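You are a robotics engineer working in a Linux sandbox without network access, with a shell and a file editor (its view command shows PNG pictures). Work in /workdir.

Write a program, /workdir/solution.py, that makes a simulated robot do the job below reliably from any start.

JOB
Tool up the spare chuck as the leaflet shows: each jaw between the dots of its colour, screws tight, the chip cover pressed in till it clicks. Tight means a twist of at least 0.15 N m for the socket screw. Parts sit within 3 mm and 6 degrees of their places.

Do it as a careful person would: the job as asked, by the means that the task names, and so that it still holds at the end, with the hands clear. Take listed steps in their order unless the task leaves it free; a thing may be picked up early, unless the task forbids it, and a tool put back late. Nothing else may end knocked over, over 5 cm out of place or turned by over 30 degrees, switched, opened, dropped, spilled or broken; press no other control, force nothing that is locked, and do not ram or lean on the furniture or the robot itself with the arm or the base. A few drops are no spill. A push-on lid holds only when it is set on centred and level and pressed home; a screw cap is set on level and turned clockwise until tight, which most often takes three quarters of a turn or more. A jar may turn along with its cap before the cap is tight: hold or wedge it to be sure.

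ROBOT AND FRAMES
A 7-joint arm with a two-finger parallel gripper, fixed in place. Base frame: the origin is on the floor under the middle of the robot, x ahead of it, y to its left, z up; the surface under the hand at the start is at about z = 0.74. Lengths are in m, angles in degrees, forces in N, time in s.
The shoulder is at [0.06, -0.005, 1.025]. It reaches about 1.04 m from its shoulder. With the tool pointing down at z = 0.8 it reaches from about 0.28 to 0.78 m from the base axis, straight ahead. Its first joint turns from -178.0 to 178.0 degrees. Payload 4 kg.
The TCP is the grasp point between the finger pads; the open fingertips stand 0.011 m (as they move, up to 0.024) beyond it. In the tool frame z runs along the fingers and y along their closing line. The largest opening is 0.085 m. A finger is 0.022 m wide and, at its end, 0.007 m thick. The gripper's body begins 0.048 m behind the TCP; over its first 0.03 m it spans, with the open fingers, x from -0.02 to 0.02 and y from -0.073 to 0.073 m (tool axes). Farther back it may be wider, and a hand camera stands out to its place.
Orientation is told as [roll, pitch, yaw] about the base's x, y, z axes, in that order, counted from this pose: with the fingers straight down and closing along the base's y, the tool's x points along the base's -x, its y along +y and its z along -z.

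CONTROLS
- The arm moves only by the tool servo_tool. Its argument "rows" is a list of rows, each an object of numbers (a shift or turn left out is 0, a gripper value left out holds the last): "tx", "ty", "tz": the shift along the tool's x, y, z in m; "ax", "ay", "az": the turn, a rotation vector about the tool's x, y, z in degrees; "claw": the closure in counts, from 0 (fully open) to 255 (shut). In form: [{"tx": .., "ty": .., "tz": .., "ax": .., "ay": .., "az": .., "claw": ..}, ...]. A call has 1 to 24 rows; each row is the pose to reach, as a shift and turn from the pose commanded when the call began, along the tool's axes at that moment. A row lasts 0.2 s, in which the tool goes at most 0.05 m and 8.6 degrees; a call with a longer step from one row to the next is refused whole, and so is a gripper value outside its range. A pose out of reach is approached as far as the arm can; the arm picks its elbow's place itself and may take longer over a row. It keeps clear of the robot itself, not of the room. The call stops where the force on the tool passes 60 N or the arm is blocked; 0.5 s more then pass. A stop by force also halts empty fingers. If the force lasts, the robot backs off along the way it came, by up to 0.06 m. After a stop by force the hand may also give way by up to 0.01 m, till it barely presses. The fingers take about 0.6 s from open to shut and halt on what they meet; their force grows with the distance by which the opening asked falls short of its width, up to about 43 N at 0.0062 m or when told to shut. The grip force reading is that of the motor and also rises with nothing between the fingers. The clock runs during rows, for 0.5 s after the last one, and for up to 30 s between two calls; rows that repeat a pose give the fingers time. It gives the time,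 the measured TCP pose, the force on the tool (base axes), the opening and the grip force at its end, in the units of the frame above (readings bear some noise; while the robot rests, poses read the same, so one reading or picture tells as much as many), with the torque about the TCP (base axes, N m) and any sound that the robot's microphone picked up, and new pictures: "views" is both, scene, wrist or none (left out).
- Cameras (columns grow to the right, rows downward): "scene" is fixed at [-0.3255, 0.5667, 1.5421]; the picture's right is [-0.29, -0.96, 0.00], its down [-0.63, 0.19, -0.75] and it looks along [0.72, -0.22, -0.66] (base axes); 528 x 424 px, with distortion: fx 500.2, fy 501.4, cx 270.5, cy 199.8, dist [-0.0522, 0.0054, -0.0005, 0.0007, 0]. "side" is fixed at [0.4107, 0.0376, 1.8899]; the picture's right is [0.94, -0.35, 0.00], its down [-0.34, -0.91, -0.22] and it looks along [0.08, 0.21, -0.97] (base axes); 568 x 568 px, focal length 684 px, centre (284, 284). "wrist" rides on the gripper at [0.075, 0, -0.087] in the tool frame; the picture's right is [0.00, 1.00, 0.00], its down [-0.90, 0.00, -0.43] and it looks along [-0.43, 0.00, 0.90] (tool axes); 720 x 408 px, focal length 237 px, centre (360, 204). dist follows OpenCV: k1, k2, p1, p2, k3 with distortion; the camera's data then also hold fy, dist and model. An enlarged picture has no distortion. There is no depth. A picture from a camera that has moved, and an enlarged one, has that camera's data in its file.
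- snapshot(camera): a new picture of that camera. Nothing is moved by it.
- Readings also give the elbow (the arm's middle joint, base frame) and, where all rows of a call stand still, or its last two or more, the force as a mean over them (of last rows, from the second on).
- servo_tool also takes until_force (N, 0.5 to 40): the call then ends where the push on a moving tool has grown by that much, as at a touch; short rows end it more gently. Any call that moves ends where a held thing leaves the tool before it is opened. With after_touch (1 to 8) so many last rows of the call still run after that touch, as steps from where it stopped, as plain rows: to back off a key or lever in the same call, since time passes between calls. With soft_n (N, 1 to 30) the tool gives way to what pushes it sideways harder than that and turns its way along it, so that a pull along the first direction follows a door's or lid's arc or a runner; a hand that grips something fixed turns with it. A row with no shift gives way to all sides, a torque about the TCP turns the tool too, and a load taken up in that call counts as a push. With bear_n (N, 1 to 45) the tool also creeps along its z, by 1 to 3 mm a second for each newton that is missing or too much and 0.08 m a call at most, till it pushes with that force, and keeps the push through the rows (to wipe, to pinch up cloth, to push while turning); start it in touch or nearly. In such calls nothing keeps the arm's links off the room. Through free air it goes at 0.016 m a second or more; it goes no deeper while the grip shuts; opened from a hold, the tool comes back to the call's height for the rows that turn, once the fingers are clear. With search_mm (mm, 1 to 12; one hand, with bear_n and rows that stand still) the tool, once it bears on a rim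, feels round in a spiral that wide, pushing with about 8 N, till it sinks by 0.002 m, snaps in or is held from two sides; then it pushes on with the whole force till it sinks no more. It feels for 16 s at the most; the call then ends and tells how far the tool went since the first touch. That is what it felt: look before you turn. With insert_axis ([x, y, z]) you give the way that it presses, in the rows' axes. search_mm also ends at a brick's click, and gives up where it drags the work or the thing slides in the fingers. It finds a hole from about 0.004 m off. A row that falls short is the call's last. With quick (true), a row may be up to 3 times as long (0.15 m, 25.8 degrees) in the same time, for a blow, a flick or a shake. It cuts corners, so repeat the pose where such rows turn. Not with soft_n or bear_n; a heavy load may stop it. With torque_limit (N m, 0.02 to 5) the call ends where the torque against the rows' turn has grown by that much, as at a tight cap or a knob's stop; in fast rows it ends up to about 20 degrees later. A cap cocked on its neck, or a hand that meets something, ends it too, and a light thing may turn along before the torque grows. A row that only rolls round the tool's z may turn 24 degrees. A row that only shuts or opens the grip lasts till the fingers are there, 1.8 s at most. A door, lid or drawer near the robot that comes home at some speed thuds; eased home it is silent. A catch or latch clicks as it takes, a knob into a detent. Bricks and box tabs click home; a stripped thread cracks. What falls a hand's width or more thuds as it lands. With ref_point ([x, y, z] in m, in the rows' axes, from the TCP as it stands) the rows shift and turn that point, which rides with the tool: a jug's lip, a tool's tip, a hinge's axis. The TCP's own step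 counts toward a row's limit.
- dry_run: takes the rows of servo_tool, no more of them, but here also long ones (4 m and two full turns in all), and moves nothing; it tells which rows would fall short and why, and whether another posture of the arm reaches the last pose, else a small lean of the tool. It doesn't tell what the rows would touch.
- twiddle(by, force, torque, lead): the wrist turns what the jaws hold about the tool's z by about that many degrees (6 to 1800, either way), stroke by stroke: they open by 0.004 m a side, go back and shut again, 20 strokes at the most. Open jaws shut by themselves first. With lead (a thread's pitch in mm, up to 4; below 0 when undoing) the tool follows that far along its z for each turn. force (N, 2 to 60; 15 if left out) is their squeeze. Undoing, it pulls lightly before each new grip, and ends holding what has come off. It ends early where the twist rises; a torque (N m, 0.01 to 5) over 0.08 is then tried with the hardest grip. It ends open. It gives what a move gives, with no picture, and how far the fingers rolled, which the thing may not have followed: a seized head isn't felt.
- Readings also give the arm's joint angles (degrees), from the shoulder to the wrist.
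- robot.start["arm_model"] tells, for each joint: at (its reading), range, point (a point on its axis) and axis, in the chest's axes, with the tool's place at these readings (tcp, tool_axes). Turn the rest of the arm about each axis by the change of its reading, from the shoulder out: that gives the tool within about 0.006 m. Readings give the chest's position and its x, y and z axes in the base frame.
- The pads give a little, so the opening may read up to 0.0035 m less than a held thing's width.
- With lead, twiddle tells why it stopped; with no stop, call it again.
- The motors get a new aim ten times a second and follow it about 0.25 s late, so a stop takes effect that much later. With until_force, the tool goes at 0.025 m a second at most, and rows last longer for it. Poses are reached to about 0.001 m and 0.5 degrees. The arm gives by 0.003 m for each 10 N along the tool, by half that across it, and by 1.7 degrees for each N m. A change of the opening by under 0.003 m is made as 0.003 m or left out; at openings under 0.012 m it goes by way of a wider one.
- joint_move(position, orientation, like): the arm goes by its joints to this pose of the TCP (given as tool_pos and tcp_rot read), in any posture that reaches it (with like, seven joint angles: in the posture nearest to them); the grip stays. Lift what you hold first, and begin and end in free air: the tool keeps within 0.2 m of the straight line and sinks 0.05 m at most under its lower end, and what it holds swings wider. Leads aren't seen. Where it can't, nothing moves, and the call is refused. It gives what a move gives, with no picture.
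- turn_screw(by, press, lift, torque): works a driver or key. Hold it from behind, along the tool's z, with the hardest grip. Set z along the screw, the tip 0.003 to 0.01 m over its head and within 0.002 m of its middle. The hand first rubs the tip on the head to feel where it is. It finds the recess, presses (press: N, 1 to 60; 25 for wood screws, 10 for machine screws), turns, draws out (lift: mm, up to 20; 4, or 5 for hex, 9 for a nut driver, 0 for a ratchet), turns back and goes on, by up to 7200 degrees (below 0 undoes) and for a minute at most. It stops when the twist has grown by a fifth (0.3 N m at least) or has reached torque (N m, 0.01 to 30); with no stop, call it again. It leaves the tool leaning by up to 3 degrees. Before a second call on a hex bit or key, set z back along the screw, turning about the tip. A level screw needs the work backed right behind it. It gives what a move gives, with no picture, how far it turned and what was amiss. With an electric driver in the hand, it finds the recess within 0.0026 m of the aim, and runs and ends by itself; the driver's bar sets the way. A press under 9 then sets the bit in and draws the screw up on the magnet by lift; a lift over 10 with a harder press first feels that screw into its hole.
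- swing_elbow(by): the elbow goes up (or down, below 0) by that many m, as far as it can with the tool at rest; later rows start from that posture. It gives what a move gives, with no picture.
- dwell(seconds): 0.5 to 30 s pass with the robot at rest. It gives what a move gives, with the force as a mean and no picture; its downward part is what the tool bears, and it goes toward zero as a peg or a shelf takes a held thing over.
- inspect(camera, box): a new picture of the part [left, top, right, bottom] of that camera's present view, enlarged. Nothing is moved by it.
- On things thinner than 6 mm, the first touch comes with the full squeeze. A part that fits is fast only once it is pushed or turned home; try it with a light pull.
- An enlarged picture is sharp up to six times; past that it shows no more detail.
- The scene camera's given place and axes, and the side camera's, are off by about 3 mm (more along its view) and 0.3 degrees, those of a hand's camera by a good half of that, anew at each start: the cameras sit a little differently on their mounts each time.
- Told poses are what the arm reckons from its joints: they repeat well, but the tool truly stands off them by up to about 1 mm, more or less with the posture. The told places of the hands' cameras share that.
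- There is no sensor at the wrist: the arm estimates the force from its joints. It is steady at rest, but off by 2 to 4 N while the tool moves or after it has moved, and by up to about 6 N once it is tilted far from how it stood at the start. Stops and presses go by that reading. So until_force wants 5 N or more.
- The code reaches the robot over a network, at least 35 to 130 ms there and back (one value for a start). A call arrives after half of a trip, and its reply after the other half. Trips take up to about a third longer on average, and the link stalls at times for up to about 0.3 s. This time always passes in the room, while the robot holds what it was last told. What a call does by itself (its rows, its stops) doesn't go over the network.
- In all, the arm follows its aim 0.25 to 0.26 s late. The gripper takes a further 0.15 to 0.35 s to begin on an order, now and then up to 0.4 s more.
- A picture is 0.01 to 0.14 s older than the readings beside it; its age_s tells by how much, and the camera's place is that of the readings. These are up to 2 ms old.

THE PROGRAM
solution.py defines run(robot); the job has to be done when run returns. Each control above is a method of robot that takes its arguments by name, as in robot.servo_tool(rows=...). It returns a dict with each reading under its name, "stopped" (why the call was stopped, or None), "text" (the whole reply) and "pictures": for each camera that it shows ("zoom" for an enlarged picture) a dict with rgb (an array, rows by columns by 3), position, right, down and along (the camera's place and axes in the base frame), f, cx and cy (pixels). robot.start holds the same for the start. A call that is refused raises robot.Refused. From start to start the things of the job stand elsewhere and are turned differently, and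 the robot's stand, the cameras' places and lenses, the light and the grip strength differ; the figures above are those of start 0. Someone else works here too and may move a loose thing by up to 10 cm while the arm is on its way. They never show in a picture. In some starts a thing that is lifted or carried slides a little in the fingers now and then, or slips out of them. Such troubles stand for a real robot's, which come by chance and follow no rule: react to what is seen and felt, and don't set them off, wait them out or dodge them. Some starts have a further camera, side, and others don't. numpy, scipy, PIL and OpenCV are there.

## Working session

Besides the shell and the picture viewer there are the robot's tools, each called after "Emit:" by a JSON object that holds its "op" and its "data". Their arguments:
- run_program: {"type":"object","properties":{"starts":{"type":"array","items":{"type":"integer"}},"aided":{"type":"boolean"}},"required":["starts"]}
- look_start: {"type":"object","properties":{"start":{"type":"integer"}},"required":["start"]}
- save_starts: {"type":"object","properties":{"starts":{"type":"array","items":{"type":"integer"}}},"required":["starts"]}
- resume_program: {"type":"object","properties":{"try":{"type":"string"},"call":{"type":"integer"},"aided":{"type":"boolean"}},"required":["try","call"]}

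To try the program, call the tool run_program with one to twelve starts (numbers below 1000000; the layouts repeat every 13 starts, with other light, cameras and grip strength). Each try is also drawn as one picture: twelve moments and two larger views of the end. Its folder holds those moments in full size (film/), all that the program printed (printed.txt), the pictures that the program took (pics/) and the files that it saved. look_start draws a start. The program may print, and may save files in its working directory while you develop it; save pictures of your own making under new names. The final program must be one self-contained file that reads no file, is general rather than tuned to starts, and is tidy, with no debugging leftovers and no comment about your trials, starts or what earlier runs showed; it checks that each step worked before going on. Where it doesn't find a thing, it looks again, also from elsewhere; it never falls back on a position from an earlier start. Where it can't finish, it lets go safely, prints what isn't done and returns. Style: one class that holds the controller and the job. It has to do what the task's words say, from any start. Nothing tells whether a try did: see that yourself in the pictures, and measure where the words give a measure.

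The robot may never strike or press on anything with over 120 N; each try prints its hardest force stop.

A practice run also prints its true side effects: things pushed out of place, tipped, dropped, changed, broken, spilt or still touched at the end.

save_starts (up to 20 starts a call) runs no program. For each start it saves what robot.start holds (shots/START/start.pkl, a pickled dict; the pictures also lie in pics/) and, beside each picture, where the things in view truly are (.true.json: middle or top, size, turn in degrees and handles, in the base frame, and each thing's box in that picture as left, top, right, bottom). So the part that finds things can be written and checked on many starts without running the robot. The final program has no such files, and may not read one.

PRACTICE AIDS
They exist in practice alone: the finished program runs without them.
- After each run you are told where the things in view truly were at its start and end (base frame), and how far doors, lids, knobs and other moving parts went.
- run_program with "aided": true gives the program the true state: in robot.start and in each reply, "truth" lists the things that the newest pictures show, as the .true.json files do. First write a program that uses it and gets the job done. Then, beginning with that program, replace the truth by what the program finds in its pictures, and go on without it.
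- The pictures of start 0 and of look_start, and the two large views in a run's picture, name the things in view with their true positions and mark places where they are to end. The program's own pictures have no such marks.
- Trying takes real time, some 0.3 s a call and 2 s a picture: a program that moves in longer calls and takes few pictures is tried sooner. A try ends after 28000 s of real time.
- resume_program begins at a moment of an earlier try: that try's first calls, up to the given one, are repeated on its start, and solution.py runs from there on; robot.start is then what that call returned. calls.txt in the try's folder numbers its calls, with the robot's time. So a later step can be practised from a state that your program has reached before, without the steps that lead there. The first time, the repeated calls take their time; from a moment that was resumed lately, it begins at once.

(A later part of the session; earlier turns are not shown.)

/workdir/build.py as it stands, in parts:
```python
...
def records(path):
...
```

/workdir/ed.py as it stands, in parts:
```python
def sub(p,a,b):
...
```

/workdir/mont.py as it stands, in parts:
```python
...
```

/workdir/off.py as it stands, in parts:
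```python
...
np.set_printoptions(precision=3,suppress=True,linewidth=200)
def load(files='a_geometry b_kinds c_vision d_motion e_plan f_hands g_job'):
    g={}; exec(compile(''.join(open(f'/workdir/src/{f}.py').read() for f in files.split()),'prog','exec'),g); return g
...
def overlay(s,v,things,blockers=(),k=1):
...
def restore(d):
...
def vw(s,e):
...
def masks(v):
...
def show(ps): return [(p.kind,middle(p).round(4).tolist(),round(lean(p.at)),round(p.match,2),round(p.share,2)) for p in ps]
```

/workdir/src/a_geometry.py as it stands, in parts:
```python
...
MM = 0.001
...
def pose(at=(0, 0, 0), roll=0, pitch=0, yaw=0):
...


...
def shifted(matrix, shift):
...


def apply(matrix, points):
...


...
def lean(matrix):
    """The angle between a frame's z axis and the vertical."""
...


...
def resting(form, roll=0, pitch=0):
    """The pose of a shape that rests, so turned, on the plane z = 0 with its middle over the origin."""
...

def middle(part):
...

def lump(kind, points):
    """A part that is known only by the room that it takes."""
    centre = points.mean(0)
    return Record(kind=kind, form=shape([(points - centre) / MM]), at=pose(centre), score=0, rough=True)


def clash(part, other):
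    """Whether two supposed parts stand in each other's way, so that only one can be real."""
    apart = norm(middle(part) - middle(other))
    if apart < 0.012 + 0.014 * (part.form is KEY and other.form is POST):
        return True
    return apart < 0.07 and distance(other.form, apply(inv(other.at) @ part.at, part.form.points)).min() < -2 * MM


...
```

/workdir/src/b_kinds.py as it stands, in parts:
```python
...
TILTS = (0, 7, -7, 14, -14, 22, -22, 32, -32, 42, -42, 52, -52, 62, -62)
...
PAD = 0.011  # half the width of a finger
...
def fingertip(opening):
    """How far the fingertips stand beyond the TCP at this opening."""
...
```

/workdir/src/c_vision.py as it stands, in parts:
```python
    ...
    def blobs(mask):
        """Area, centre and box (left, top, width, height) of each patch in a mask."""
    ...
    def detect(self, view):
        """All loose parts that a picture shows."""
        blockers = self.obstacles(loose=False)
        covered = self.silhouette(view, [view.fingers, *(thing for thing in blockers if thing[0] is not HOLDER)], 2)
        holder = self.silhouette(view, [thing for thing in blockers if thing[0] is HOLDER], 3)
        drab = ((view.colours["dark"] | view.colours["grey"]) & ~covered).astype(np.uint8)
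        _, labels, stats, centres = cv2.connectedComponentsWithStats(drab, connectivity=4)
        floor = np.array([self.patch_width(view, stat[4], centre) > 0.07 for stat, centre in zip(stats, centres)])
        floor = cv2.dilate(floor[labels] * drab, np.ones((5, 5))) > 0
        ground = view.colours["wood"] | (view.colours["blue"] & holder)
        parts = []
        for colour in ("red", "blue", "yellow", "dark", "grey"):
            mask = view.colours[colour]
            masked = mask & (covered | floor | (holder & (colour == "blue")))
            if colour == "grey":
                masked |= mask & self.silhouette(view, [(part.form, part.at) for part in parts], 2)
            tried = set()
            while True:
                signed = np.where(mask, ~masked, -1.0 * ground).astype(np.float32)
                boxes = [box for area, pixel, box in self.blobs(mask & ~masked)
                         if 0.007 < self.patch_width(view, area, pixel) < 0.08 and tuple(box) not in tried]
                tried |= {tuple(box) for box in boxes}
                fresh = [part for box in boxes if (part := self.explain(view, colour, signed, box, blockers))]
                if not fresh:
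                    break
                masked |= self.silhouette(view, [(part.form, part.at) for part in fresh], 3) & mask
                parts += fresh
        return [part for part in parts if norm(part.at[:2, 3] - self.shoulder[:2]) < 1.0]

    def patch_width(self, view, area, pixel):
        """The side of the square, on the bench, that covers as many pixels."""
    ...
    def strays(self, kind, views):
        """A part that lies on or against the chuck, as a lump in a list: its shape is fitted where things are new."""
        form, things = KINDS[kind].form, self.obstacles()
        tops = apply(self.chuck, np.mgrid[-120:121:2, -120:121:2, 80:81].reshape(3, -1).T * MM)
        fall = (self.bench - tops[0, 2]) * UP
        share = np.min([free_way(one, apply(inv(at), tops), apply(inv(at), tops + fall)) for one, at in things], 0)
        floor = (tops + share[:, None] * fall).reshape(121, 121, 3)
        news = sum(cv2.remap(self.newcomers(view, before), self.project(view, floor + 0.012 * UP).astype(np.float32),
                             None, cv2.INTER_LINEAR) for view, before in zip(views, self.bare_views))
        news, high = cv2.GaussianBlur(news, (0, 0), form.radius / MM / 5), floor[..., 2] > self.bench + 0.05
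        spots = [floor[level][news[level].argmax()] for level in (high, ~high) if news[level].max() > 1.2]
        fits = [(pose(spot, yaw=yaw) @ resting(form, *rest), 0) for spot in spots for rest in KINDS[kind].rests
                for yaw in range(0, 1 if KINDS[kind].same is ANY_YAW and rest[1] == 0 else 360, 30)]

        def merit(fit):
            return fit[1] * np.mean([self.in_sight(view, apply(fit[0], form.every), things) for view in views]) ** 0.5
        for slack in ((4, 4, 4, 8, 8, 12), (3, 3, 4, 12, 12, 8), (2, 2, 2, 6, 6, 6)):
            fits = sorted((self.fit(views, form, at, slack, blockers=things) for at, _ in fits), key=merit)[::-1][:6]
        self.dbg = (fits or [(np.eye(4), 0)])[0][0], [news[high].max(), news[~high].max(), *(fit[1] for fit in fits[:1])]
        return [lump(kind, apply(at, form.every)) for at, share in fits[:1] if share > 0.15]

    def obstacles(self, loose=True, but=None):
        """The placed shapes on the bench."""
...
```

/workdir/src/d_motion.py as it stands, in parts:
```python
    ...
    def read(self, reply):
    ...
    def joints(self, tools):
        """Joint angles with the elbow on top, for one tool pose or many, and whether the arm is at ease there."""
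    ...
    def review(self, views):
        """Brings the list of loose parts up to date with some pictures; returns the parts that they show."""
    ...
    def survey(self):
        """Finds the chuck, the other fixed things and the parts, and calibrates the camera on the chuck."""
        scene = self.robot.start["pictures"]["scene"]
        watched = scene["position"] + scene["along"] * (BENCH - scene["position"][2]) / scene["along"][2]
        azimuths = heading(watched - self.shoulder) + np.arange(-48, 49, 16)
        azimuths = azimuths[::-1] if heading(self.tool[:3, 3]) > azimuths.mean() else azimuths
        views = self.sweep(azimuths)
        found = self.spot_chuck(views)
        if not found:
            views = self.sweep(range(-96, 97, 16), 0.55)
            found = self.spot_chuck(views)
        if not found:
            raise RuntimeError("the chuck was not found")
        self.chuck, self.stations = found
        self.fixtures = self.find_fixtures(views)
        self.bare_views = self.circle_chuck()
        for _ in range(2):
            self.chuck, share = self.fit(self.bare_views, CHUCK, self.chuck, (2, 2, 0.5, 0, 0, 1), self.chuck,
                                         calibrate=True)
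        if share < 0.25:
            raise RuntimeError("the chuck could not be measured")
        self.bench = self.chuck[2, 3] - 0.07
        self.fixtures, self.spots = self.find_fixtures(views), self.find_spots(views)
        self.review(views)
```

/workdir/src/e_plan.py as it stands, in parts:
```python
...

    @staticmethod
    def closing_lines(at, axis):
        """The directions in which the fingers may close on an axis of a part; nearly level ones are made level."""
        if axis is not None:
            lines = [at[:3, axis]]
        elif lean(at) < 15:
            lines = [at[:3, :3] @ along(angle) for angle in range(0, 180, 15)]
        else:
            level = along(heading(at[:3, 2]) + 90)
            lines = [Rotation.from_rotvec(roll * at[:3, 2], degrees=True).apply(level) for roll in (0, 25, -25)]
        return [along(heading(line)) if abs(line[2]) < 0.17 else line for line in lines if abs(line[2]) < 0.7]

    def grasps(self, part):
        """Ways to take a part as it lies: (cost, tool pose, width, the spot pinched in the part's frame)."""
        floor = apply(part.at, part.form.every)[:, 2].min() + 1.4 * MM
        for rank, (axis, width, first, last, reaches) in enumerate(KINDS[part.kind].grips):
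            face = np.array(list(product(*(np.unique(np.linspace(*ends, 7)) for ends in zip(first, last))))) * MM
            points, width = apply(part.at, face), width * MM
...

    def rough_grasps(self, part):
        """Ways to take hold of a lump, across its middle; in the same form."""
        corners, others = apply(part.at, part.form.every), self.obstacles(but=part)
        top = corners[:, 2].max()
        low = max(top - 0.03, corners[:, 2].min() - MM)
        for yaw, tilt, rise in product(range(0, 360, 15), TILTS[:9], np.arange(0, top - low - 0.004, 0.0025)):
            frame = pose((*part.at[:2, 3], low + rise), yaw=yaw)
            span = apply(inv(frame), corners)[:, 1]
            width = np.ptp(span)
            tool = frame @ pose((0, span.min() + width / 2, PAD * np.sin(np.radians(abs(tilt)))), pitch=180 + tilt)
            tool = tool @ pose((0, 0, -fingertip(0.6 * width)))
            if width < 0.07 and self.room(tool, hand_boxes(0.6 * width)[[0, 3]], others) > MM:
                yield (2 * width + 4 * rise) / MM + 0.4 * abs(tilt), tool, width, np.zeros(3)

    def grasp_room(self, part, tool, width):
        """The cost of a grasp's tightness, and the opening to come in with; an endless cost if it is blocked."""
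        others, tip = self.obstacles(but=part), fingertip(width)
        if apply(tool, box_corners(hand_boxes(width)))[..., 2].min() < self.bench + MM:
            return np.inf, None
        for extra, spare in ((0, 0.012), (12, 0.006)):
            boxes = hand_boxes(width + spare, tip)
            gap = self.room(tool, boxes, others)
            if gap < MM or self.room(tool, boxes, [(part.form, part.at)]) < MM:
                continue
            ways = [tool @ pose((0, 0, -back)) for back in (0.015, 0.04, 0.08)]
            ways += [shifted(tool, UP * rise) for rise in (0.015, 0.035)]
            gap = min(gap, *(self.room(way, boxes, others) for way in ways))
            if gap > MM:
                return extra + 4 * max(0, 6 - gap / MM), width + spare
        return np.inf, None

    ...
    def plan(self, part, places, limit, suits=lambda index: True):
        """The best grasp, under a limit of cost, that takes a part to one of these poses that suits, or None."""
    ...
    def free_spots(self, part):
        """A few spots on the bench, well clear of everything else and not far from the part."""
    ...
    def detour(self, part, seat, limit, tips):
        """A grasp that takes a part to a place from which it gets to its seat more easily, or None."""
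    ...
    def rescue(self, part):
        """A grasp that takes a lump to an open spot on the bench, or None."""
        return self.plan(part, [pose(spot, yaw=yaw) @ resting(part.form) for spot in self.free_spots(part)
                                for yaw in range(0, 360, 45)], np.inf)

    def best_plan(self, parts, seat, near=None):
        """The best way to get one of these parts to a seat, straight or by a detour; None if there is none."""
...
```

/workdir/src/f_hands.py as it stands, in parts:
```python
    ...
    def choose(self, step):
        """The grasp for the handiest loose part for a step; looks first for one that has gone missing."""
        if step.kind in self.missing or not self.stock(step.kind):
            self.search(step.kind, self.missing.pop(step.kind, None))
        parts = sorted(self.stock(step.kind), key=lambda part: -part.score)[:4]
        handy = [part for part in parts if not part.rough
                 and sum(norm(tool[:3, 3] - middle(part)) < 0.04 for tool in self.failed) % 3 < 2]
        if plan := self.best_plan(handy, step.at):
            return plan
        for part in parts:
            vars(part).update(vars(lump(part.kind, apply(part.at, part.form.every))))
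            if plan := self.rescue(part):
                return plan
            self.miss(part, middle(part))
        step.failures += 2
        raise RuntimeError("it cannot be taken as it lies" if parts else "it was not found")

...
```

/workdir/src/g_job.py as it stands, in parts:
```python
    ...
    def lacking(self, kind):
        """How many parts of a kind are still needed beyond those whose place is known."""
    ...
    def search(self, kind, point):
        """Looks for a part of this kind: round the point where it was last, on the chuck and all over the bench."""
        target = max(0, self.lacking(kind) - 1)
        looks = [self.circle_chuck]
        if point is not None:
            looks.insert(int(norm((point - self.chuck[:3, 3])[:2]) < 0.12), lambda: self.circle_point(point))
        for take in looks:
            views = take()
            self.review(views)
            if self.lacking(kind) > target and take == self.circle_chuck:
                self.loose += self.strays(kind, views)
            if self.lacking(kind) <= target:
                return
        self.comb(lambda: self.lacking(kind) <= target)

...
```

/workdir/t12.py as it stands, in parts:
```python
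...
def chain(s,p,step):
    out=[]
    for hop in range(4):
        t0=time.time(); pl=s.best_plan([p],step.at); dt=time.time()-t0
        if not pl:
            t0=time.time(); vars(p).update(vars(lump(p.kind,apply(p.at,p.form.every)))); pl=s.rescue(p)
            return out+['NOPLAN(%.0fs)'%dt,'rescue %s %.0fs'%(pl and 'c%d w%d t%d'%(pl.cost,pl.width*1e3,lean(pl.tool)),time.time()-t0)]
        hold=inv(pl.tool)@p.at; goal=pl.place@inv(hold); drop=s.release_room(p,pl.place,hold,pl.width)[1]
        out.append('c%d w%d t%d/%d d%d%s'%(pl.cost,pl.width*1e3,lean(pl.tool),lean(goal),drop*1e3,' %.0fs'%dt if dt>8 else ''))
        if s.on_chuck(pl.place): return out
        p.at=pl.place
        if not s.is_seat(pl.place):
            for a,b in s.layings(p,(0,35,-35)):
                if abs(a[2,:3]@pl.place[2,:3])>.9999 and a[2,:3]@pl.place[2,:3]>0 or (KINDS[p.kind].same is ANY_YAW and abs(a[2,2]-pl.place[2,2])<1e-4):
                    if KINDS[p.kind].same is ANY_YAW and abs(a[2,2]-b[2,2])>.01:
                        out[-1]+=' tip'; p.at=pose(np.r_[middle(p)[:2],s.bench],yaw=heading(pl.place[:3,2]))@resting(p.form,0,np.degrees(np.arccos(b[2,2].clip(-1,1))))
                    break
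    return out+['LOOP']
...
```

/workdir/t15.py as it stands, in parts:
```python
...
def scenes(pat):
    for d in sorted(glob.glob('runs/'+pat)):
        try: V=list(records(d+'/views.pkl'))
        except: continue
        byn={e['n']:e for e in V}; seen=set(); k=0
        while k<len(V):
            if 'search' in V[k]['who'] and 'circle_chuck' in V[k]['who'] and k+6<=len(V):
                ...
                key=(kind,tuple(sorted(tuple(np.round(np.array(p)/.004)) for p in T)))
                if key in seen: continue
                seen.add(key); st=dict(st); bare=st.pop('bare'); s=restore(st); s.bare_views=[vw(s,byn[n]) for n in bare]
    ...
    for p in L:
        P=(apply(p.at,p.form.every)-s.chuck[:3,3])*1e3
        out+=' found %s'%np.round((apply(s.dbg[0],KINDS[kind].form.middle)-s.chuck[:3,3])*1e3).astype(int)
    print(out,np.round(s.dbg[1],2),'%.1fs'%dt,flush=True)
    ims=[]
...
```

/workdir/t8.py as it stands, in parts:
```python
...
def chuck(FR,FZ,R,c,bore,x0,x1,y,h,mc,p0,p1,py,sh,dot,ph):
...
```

```bash
cd /workdir && python3 - <<'EOF'
from ed import sub
s=open('src/a_geometry.py').read()
a=s.index('def lump('); b=s.index('def clash(')
open('src/a_geometry.py','w').write(s[:a]+s[b:])
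s=open('src/e_plan.py').read()
a=s.index('    def rough_grasps('); b=s.index('    def grasp_room(')
s=s[:a]+'''    @staticmethod
    def rough_grasps(part):
        """Ways to get hold of a part anyhow, wherever the pads meet steep sides; in the same form."""
        points = apply(part.at, part.form.points)
        heights = np.arange(points[:, 2].min() + 1.4 * MM, points[:, 2].max() - 0.004, 0.0025)[:12]
        for yaw, tilt, slide, height in product(range(0, 360, 15), TILTS[:9], (0, 4, -4, 8, -8), heights):
            frame = pose((*points.mean(0)[:2], height + PAD * np.sin(np.radians(abs(tilt)))), yaw=yaw)
            frame = frame @ pose((slide * MM, 0, 0), pitch=180 + tilt)
            across, span, deep = apply(inv(frame), points).T
            bite = np.minimum(-deep, PAD - np.abs(across))
            if bite.max() > 0.004 and (width := np.ptp(span[bite > 0])) - np.ptp(span[bite > 0.002]) < MM:
                tool = frame @ pose((0, span[bite > 0].min() + width / 2, -fingertip(width)))
                cost = (2 * width + 4 * (height - heights[0])) / MM + 0.4 * abs(tilt) + 2 * abs(slide)
                if 0.006 < width < 0.07:
                    yield cost, tool, width, part.form.points[bite > 0].mean(0)

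'''+s[b:]
s=s.replace('''        """A grasp that takes a lump to an open spot on the bench, or None."""
        return self.plan(part, [pose(spot, yaw=yaw) @ resting(part.form) for spot in self.free_spots(part)
                                for yaw in range(0, 360, 45)], np.inf)
''','''        """A rough grasp that takes a part, leaning as it does, to an open spot on the bench; or None."""
        part.rough = True
        lying = shifted(part.at, -np.r_[middle(part)[:2], apply(part.at, part.form.every)[:, 2].min()])
        return self.plan(part, [pose(spot, yaw=yaw) @ lying for spot in self.free_spots(part)
                                for yaw in range(0, 360, 45)], np.inf)
''')
open('src/e_plan.py','w').write(s)
sub('c_vision','''        return [lump(kind, apply(at, form.every)) for at, share in fits[:1] if share > 0.15]''','''        return [Record(kind=kind, form=form, at=at, score=share, rough=True) for at, share in fits[:1] if share > 0.15]''')
sub('c_vision','as a lump in a list:','in a list:')
sub('c_vision','''        blockers = self.obstacles(loose=False)
        covered =''','''        blockers = self.obstacles(loose=False) + [(part.form, part.at) for part in self.loose if part.rough]
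        covered =''')
sub('f_hands','''        handy = [part for part in parts if not part.rough
                 and sum(norm(tool[:3, 3] - middle(part)) < 0.04 for tool in self.failed) % 3 < 2]
        if plan := self.best_plan(handy, step.at):
            return plan
        for part in parts:
            vars(part).update(vars(lump(part.kind, apply(part.at, part.form.every))))
            if plan := self.rescue(part):
''','''        handy = [part for part in parts if sum(norm(tool[:3, 3] - middle(part)) < 0.04 for tool in self.failed) % 3 < 2]
        if not any(part.rough for part in parts) and (plan := self.best_plan(handy, step.at)):
            return plan
        for part in sorted(parts, key=lambda part: not part.rough):
            if plan := self.rescue(part):
''')
sub('g_job','''            self.review(views)
            if self.lacking(kind) > target and take == self.circle_chuck:
                self.loose += self.strays(kind, views)
''','''            if take == self.circle_chuck:
                self.loose += self.strays(kind, views)
            self.review(views)
''')
sub('g_job','[:2]) < 0.12), lambda','[:2]) < 0.15), lambda')
s=open('t12.py').read().replace("vars(p).update(vars(lump(p.kind,apply(p.at,p.form.every)))); ",""); open('t12.py','w').write(s)
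s=open('t15.py').read()
s=s.replace("        P=(apply(p.at,p.form.every)-s.chuck[:3,3])*1e3\n","        s.loose=[q for q in s.loose if not q.rough]+[p]; s.tool=views[-1].tool; s.reply=dict(s.reply); s.reply['joint angles']=s.joints(s.tool)[0][0]; s.failed=[]; t0=time.time(); pl=s.rescue(p); dt=time.time()-t0\n        out+=' l%d '%lean(p.at)+(pl and 'c%d w%d t%d'%(pl.cost,pl.width*1e3,lean(pl.tool)) or 'NOPLAN')\n")
s=s.replace("if key in seen: continue","if key in seen or not T: continue").replace("print(out,np.round(s.dbg[1],2),","print(out,np.round(s.dbg[1],1),")
open('t15.py','w').write(s)
EOF
(timeout 560 python3 t15.py '032_start50[012]' > o1.txt 2>&1 & timeout 560 python3 t15.py '032_start50[356]' > o2.txt 2>&1; wait; cat o1.txt o2.txt | cut -c1-170)
awk '$1>=330' runs/032_start505/out.txt | grep -E "> grip|FAIL do|> set_down" | sed -E 's/ +/ /g; s/tool <.*//' | cut -c1-130 | head -30
```

```text
500 87 jaw key truth [([-50, 6, 8], 0)] l0 c60 w15 t0 found [-50   6   8] [5.3 0.4 0.7] 3.5s
500 192 jaw key truth [([49, 36, 6], 90)] l89 c61 w21 t0 found [49 36  7] [4.8 3.1 0.6] 1.7s
503 86 jaw key truth [([30, 69, 8], 0)] l73 c66 w18 t0 found [31 69  8] [2.9 3.2 0.3] 1.9s
505 152 jaw key truth [([-114, -21, -62], 0), ([-29, -57, 8], 0)] l1 c58 w13 t0 found [-28 -57   9] [5.2 3.7 0.5] 2.3s
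505 257 jaw key truth [([-2, 63, 8], 180)] l9 c56 w13 t0 found [-1 62  8] [5.3 4.1 0.5] 1.4s
506 87 jaw key truth [([15, 59, 8], 0)] l0 c40 w12 t0 found [15 59  9] [5.2 3.7 0.6] 1.1s
506 208 jaw key truth [([-15, 41, 8], 0)] l0 c59 w13 t0 found [-15  42   9] [5.5 0.2 0.6] 2.6s
506 296 red jaw truth [([-46, 46, 24], 13)] l80 c135 w33 t0 found [-37  43  23] [3.9 3.3 0.2] 4.8s
506 334 red jaw truth [([-45, 47, 24], 13)] l12 c120 w45 t0 found [-45  47  24] [4.1 3.5 0.6] 3.0s
506 651 screw truth [([31, -30, 16], 0)] l0 c98 w13 t0 found [ 31 -30  16] [3.6 0.3 0.6] 27.8s
 374 662.0 > grip plan(red jaw@[0.4465 0.2078 0.7669]/l0/s0.00 cost 79 tilt 0 open 0.051 
 379 670.5 > set_down <[0.1515 0.5021 0.7791] [ 0. 0. 45.]>
 416 749.1 > grip plan(red jaw@[0.142 0.5014 0.7669]/l0/s0.00 cost 72 tilt 0 open 0.048 
 421 757.5 > set_down <[0.1715 0.6093 0.7791] [0. 0. 0.]>
 450 821.5 > grip plan(red jaw@[0.1678 0.5973 0.7669]/l0/s0.00 cost 73 tilt 0 open 0.048 
 455 830.0 > set_down <[0.1533 0.5109 0.7791] [0. 0. 0.]>
 456 833.0 ! FAIL do RuntimeError('it slipped out of the fingers')
 468 857.9 > grip plan(red jaw@[0.1503 0.5 0.7669]/l0/s0.00 cost 74 tilt 0 open 0.049 
 473 866.4 > set_down <[0.1716 0.6092 0.7791] [0. 0. 0.]>
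 488 898.1 > grip plan(red jaw@[0.1683 0.5967 0.7669]/l0/s0.00 cost 73 tilt 0 open 0.048 
 493 906.8 > set_down <[0.1715 0.6093 0.7791] [0. 0. 0.]>
 508 937.1 > grip plan(red jaw@[0.1677 0.5967 0.7669]/l0/s0.00 cost 73 tilt 0 open 0.048 
 513 945.6 > set_down <[0.1715 0.6093 0.7791] [0. 0. 0.]>
 528 976.6 > grip plan(red jaw@[0.1678 0.5964 0.7669]/l0/s0.00 cost 73 tilt 0 open 0.048 
 533 985.2 > set_down <[0.1715 0.6093 0.7791] [0. 0. 0.]>
 538 992.4 ! FAIL do RuntimeError('it could not be brought into a handy position')
 549 1016.4 > grip plan(red jaw@[0.1689 0.5966 0.7669]/l0/s0.00 cost 73 tilt 0 open 0.048 
 554 1025.0 > set_down <[0.1533 0.5109 0.7791] [0. 0. 0.]>
 569 1056.7 > grip plan(red jaw@[0.1492 0.499 0.7669]/l0/s0.00 cost 72 tilt 0 open 0.048 
 574 1065.3 > set_down <[0.1715 0.6093 0.7791] [0. 0. 0.]>
 589 1097.4 > grip plan(red jaw@[0.168 0.5965 0.7669]/l0/s0.00 cost 73 tilt 0 open 0.048 
 594 1105.9 > set_down <[0.1715 0.6093 0.7791] [0. 0. 0.]>
 608 1133.6 > grip plan(red jaw@[0.169 0.5966 0.7669]/l0/s0.00 cost 73 tilt 0 open 0.048 
 613 1141.7 > set_down <[0.1715 0.6093 0.7791] [0. 0. 0.]>
 618 1148.9 ! FAIL do RuntimeError('it could not be brought into a handy position')
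 629 1173.0 > grip plan(red jaw@[0.1675 0.597 0.7669]/l0/s0.00 cost 73 tilt 0 open 0.048 
 634 1181.6 > set_down <[0.1715 0.6092 0.7791] [0. 0. 0.]>
 649 1211.8 > grip plan(red jaw@[0.168 0.5971 0.7669]/l0/s0.00 cost 73 tilt 0 open 0.048 
 654 1220.5 > set_down <[0.1716 0.6092 0.7791] [0. 0. 0.]>
 669 1250.1 > grip plan(red jaw@[0.1686 0.5975 0.7669]/l0/s0.00 cost 74 tilt 0 open 0.049 
```

```bash
cd /workdir && cat > t16.py <<'EOF'
from off import *
V={e['n']:e for e in records('runs/032_start505/views.pkl')}
awk=[n for n in V if 480<n<488]; e=V[awk[-1]]; st=dict(e['state']); st.pop('bare'); s=restore(st); s.tool=e['tool']; s.reply=dict(s.reply); s.reply['joint angles']=s.joints(s.tool)[0][0]
v=vw(s,e); print(e['who'],[t for t in e['truth'] if 'top jaw' in t['name']][:1])
P=[p for p in s.review([v]) if p.kind=='red jaw']; print(show(P),P[0].at.round(2),[t[:3,3].round(2) for t in s.failed])
step=next(x for x in s.steps if not x.done); p=P[0]
print(len(list(s.grasps(p))),s.free_spots(p))
for lim,tips in((155,(0,)),(np.inf,(0,))):
    t0=time.time(); pl=s.detour(p,step.at,lim,tips); print(lim,pl and (pl.cost,pl.place.round(2)),time.time()-t0)
cv2.imwrite('pics/x.jpg',overlay(s,v,[(p.form,p.at)])[:,160:560])
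EOF
python3 t16.py;  awk '$1>=474 && $1<=488' runs/032_start505/out.txt | cut -c1-190
```

```text
['choose', 'search', '<lambda>', 'circle_point', 'look'] [{'name': 'top jaw', 'centre': [0.169, 0.596, 0.767], 'size': [0.054, 0.03, 0.036], 'yaw': -105.0, 'tilt': 90, 'foot_top_z': [0.74, 0.794]}]
[('red jaw', [0.1694, 0.5967, 0.7669], 90, 0.81, np.float64(0.33))] [[-0.    0.97 -0.24  0.17]
 [-0.   -0.24 -0.97  0.61]
 [-1.    0.    0.    0.75]
 [ 0.    0.    0.    1.  ]] [array([0.33, 0.29, 0.77]), array([0.44, 0.22, 0.79]), array([0.45, 0.22, 0.78]), array([0.14, 0.5 , 0.78]), array([0.14, 0.5 , 0.78]), array([0.17, 0.6 , 0.78]), array([0.17, 0.6 , 0.78])]
1398 [array([0.17 , 0.605, 0.74 ]), array([0.152, 0.507, 0.74 ]), array([0.204, 0.389, 0.74 ])]
155 (np.float64(24.66254610190066), array([[ 0.  ,  0.71,  0.71,  0.16],
       [-0.  ,  0.71, -0.71,  0.62],
       [-1.  ,  0.  ,  0.  ,  0.75],
       [ 0.  ,  0.  ,  0.  ,  1.  ]])) 0.4824075698852539
inf (np.float64(24.66254610190066), array([[ 0.  ,  0.71,  0.71,  0.16],
       [-0.  ,  0.71, -0.71,  0.62],
       [-1.  ,  0.  ,  0.  ,  0.75],
       [ 0.  ,  0.  ,  0.  ,  1.  ]])) 0.4821033477783203
 476  872.0      > let_go
 478  874.9      < let_go red jaw@[0.1503 0.5    0.7669]/l0/s0.00 cpu 0.0
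 478  874.9    > choose jaw (red)
 478  874.9      > search red jaw [0.1703 0.6049 0.7669]
 486  891.3        > review [view, view, view]
 486  891.3        < review [yellow jaw@[0.2603 0.4899 0.7579]/l0/s1.48, red jaw@[0.1683 0.5967 0.7669]/l89/s1.21] cpu 1.5
 486  891.3      > rescue red jaw@[0.1683 0.5967 0.7669]/l0/s0.00
 486  891.3      < rescue plan(red jaw@[0.1683 0.5967 0.7669]/l0/s0.00 cost 73 tilt 0 open 0.048 tool <[0.1683 0.5967 0.7876] [180.   0. 165.]>) cpu 1.4
 486  891.3    < choose plan(red jaw@[0.1683 0.5967 0.7669]/l0/s0.00 cost 73 tilt 0 open 0.048 tool <[0.1683 0.5967 0.7876] [180.   0. 165.]>) cpu 3.2
 488  898.1    > grip plan(red jaw@[0.1683 0.5967 0.7669]/l0/s0.00 cost 73 tilt 0 open 0.048 tool <[0.1683 0.5967 0.7876] [180.   0. 165.]>)
```

```bash
cd /workdir && awk '$1>=383 && $1<=450' runs/032_start505/out.txt | grep -E "< review|< choose" | sed -E 's/ +/ /g; s/tool <.*//' | cut -c1-150; cat v1.py
```

```text
 394 700.2 < review [yellow jaw@[0.2602 0.4898 0.7579]/l0/s1.42, red jaw@[0.1425 0.5022 0.7669]/l89/s1.08] cpu 1.4
 394 700.2 < choose plan(red jaw@[0.1425 0.5022 0.7669]/l89/s1.08 cost 7 tilt 0 open 0.042 
 397 707.5 < review [] cpu 0.5
 404 721.5 < review [yellow jaw@[0.2602 0.4896 0.7579]/l0/s1.56, red jaw@[0.1416 0.5017 0.7669]/l89/s1.20] cpu 1.2
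 404 721.5 < choose plan(red jaw@[0.1416 0.5017 0.7669]/l89/s1.20 cost 23 tilt 14 open 0.042 
 407 729.3 < review [] cpu 0.5
 414 743.2 < review [yellow jaw@[0.2602 0.4899 0.7579]/l0/s1.58, red jaw@[0.142 0.5014 0.7669]/l89/s1.21] cpu 1.1
 414 743.2 < choose plan(red jaw@[0.142 0.5014 0.7669]/l0/s0.00 cost 72 tilt 0 open 0.048 
 433 780.5 < review [yellow jaw@[0.2605 0.4897 0.7579]/l0/s1.46, red jaw@[0.1671 0.5974 0.7669]/l89/s1.17] cpu 1.3
 433 780.5 < choose plan(red jaw@[0.1671 0.5974 0.7669]/l89/s1.17 cost 7 tilt 0 open 0.042 
 435 786.4 < review [] cpu 0.4
 441 798.6 < review [yellow jaw@[0.2602 0.4898 0.7579]/l0/s1.47, red jaw@[0.1677 0.5971 0.7669]/l89/s1.29] cpu 1.2
 441 798.6 < choose plan(red jaw@[0.1677 0.5971 0.7669]/l89/s1.29 cost 23 tilt 14 open 0.042 
 443 804.7 < review [] cpu 0.4
 449 816.9 < review [yellow jaw@[0.2602 0.4899 0.7579]/l0/s1.51, red jaw@[0.1678 0.5973 0.7669]/l89/s1.21] cpu 1.3
 449 816.9 < choose plan(red jaw@[0.1678 0.5973 0.7669]/l0/s0.00 cost 73 tilt 0 open 0.048 
from off import *
run=sys.argv[1]; ns=[int(a) for a in sys.argv[2:]]
s,V=replay(run,ns[0]); ims=[]
for n in ns:
    s=restore(V[n]['state']); v=vw(s,V[n]); a=v.rgb[...,::-1]; ims.append(np.hstack([a,masks(v)]))
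im=np.vstack([cv2.resize(i,(1200,int(1200*i.shape[0]/i.shape[1]))) for i in ims]); cv2.imwrite('pics/v1.png',im)
```

```bash
cd /workdir && cat > t16.py <<'EOF'
from off import *
V={e['n']:e for e in records('runs/032_start505/views.pkl')}
ims=[]
for n in (397,435):
    e=V[n]; st=dict(e['state']); st.pop('bare'); s=restore(st); v=vw(s,e)
    conf=s.confirm
    def c(view,part,b):
        r=conf(view,part,b); print(n,part.kind,np.round(part.at[2,:3],2),'match %.2f share %.2f'%(part.match,getattr(part,'share',-1)),r); return r
    s.confirm=c; pl=s.placings
    def q(*a):
        r=pl(*a); print(a[-1],[round(x.match,2) for x in r],end='; '); return r
    s.placings=q
    print(show(s.detect(v)),[ (a,round(s.patch_width(v,a,p),3)) for a,p,b in s.blobs(v.colours['red'])]); ims+=[v.rgb[:,160:560,::-1],masks(v)[:,160:560]]
cv2.imwrite('pics/x.jpg',cv2.resize(np.hstack(ims),None,fx=.7,fy=.7))
EOF
python3 t16.py
```

```text
(0, 0) [0.72, 0.58]; (90, 0) [0.63, 0.59]; (-90, 0) [0.6, 0.57]; (0, 90) [0.77, 0.7]; (180, 0) [0.66, 0.63]; (180, 31) [0.63, 0.63]; 397 red jaw [0. 0. 1.] match 0.72 share 0.19 False
397 red jaw [-1.  0.  0.] match 0.77 share 0.13 False
397 red jaw [-1.  0.  0.] match 0.70 share 0.10 False
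397 red jaw [0. 0. 1.] match 0.58 share 0.12 False
397 red jaw [ 0.  0. -1.] match 0.66 share 0.11 False
(0, 0) [0.11, 0.11]; (90, 0) [0.17, 0.12]; (-90, 0) [0.18, 0.11]; (0, 90) [0.16, 0.15]; (180, 0) [0.14, 0.14]; (180, 31) [0.15, 0.15]; (0, 0) [0.2]; (0, 90) [0.24, 0.23]; (180, 0) [0.22]; (0, 0) [0.34]; (180, 0) [0.32]; (0, 125) [0.37, 0.35]; (0, 83) [0.4, 0.39]; (180, 0) [0.27]; (0, 0) [0.25]; (0, 0) [0.41, 0.4]; (90, 0) [0.4, 0.37]; (0, 90) [0.43, 0.4]; [] [(np.int32(17203), np.float64(0.038))]
(0, 0) [0.73, 0.58]; (90, 0) [0.61, 0.59]; (-90, 0) [0.62, 0.58]; (0, 90) [0.77, 0.7]; (180, 0) [0.66, 0.64]; (180, 31) [0.64, 0.64]; 435 red jaw [0. 0. 1.] match 0.73 share 0.18 False
435 red jaw [-1.  0.  0.] match 0.77 share 0.13 False
435 red jaw [-1.  0.  0.] match 0.70 share 0.18 False
435 red jaw [0. 0. 1.] match 0.58 share 0.14 False
435 red jaw [ 0.  0. -1.] match 0.66 share 0.08 False
(0, 0) [0.2, 0.18]; (90, 0) [0.2, 0.19]; (-90, 0) [0.21, 0.19]; (0, 90) [0.19, 0.18]; (180, 0) [0.19, 0.19]; (180, 31) [0.2, 0.19]; (0, 0) [0.25]; (0, 90) [0.38, 0.37]; (180, 0) [0.25]; [] [(np.int32(17340), np.float64(0.037))]
```

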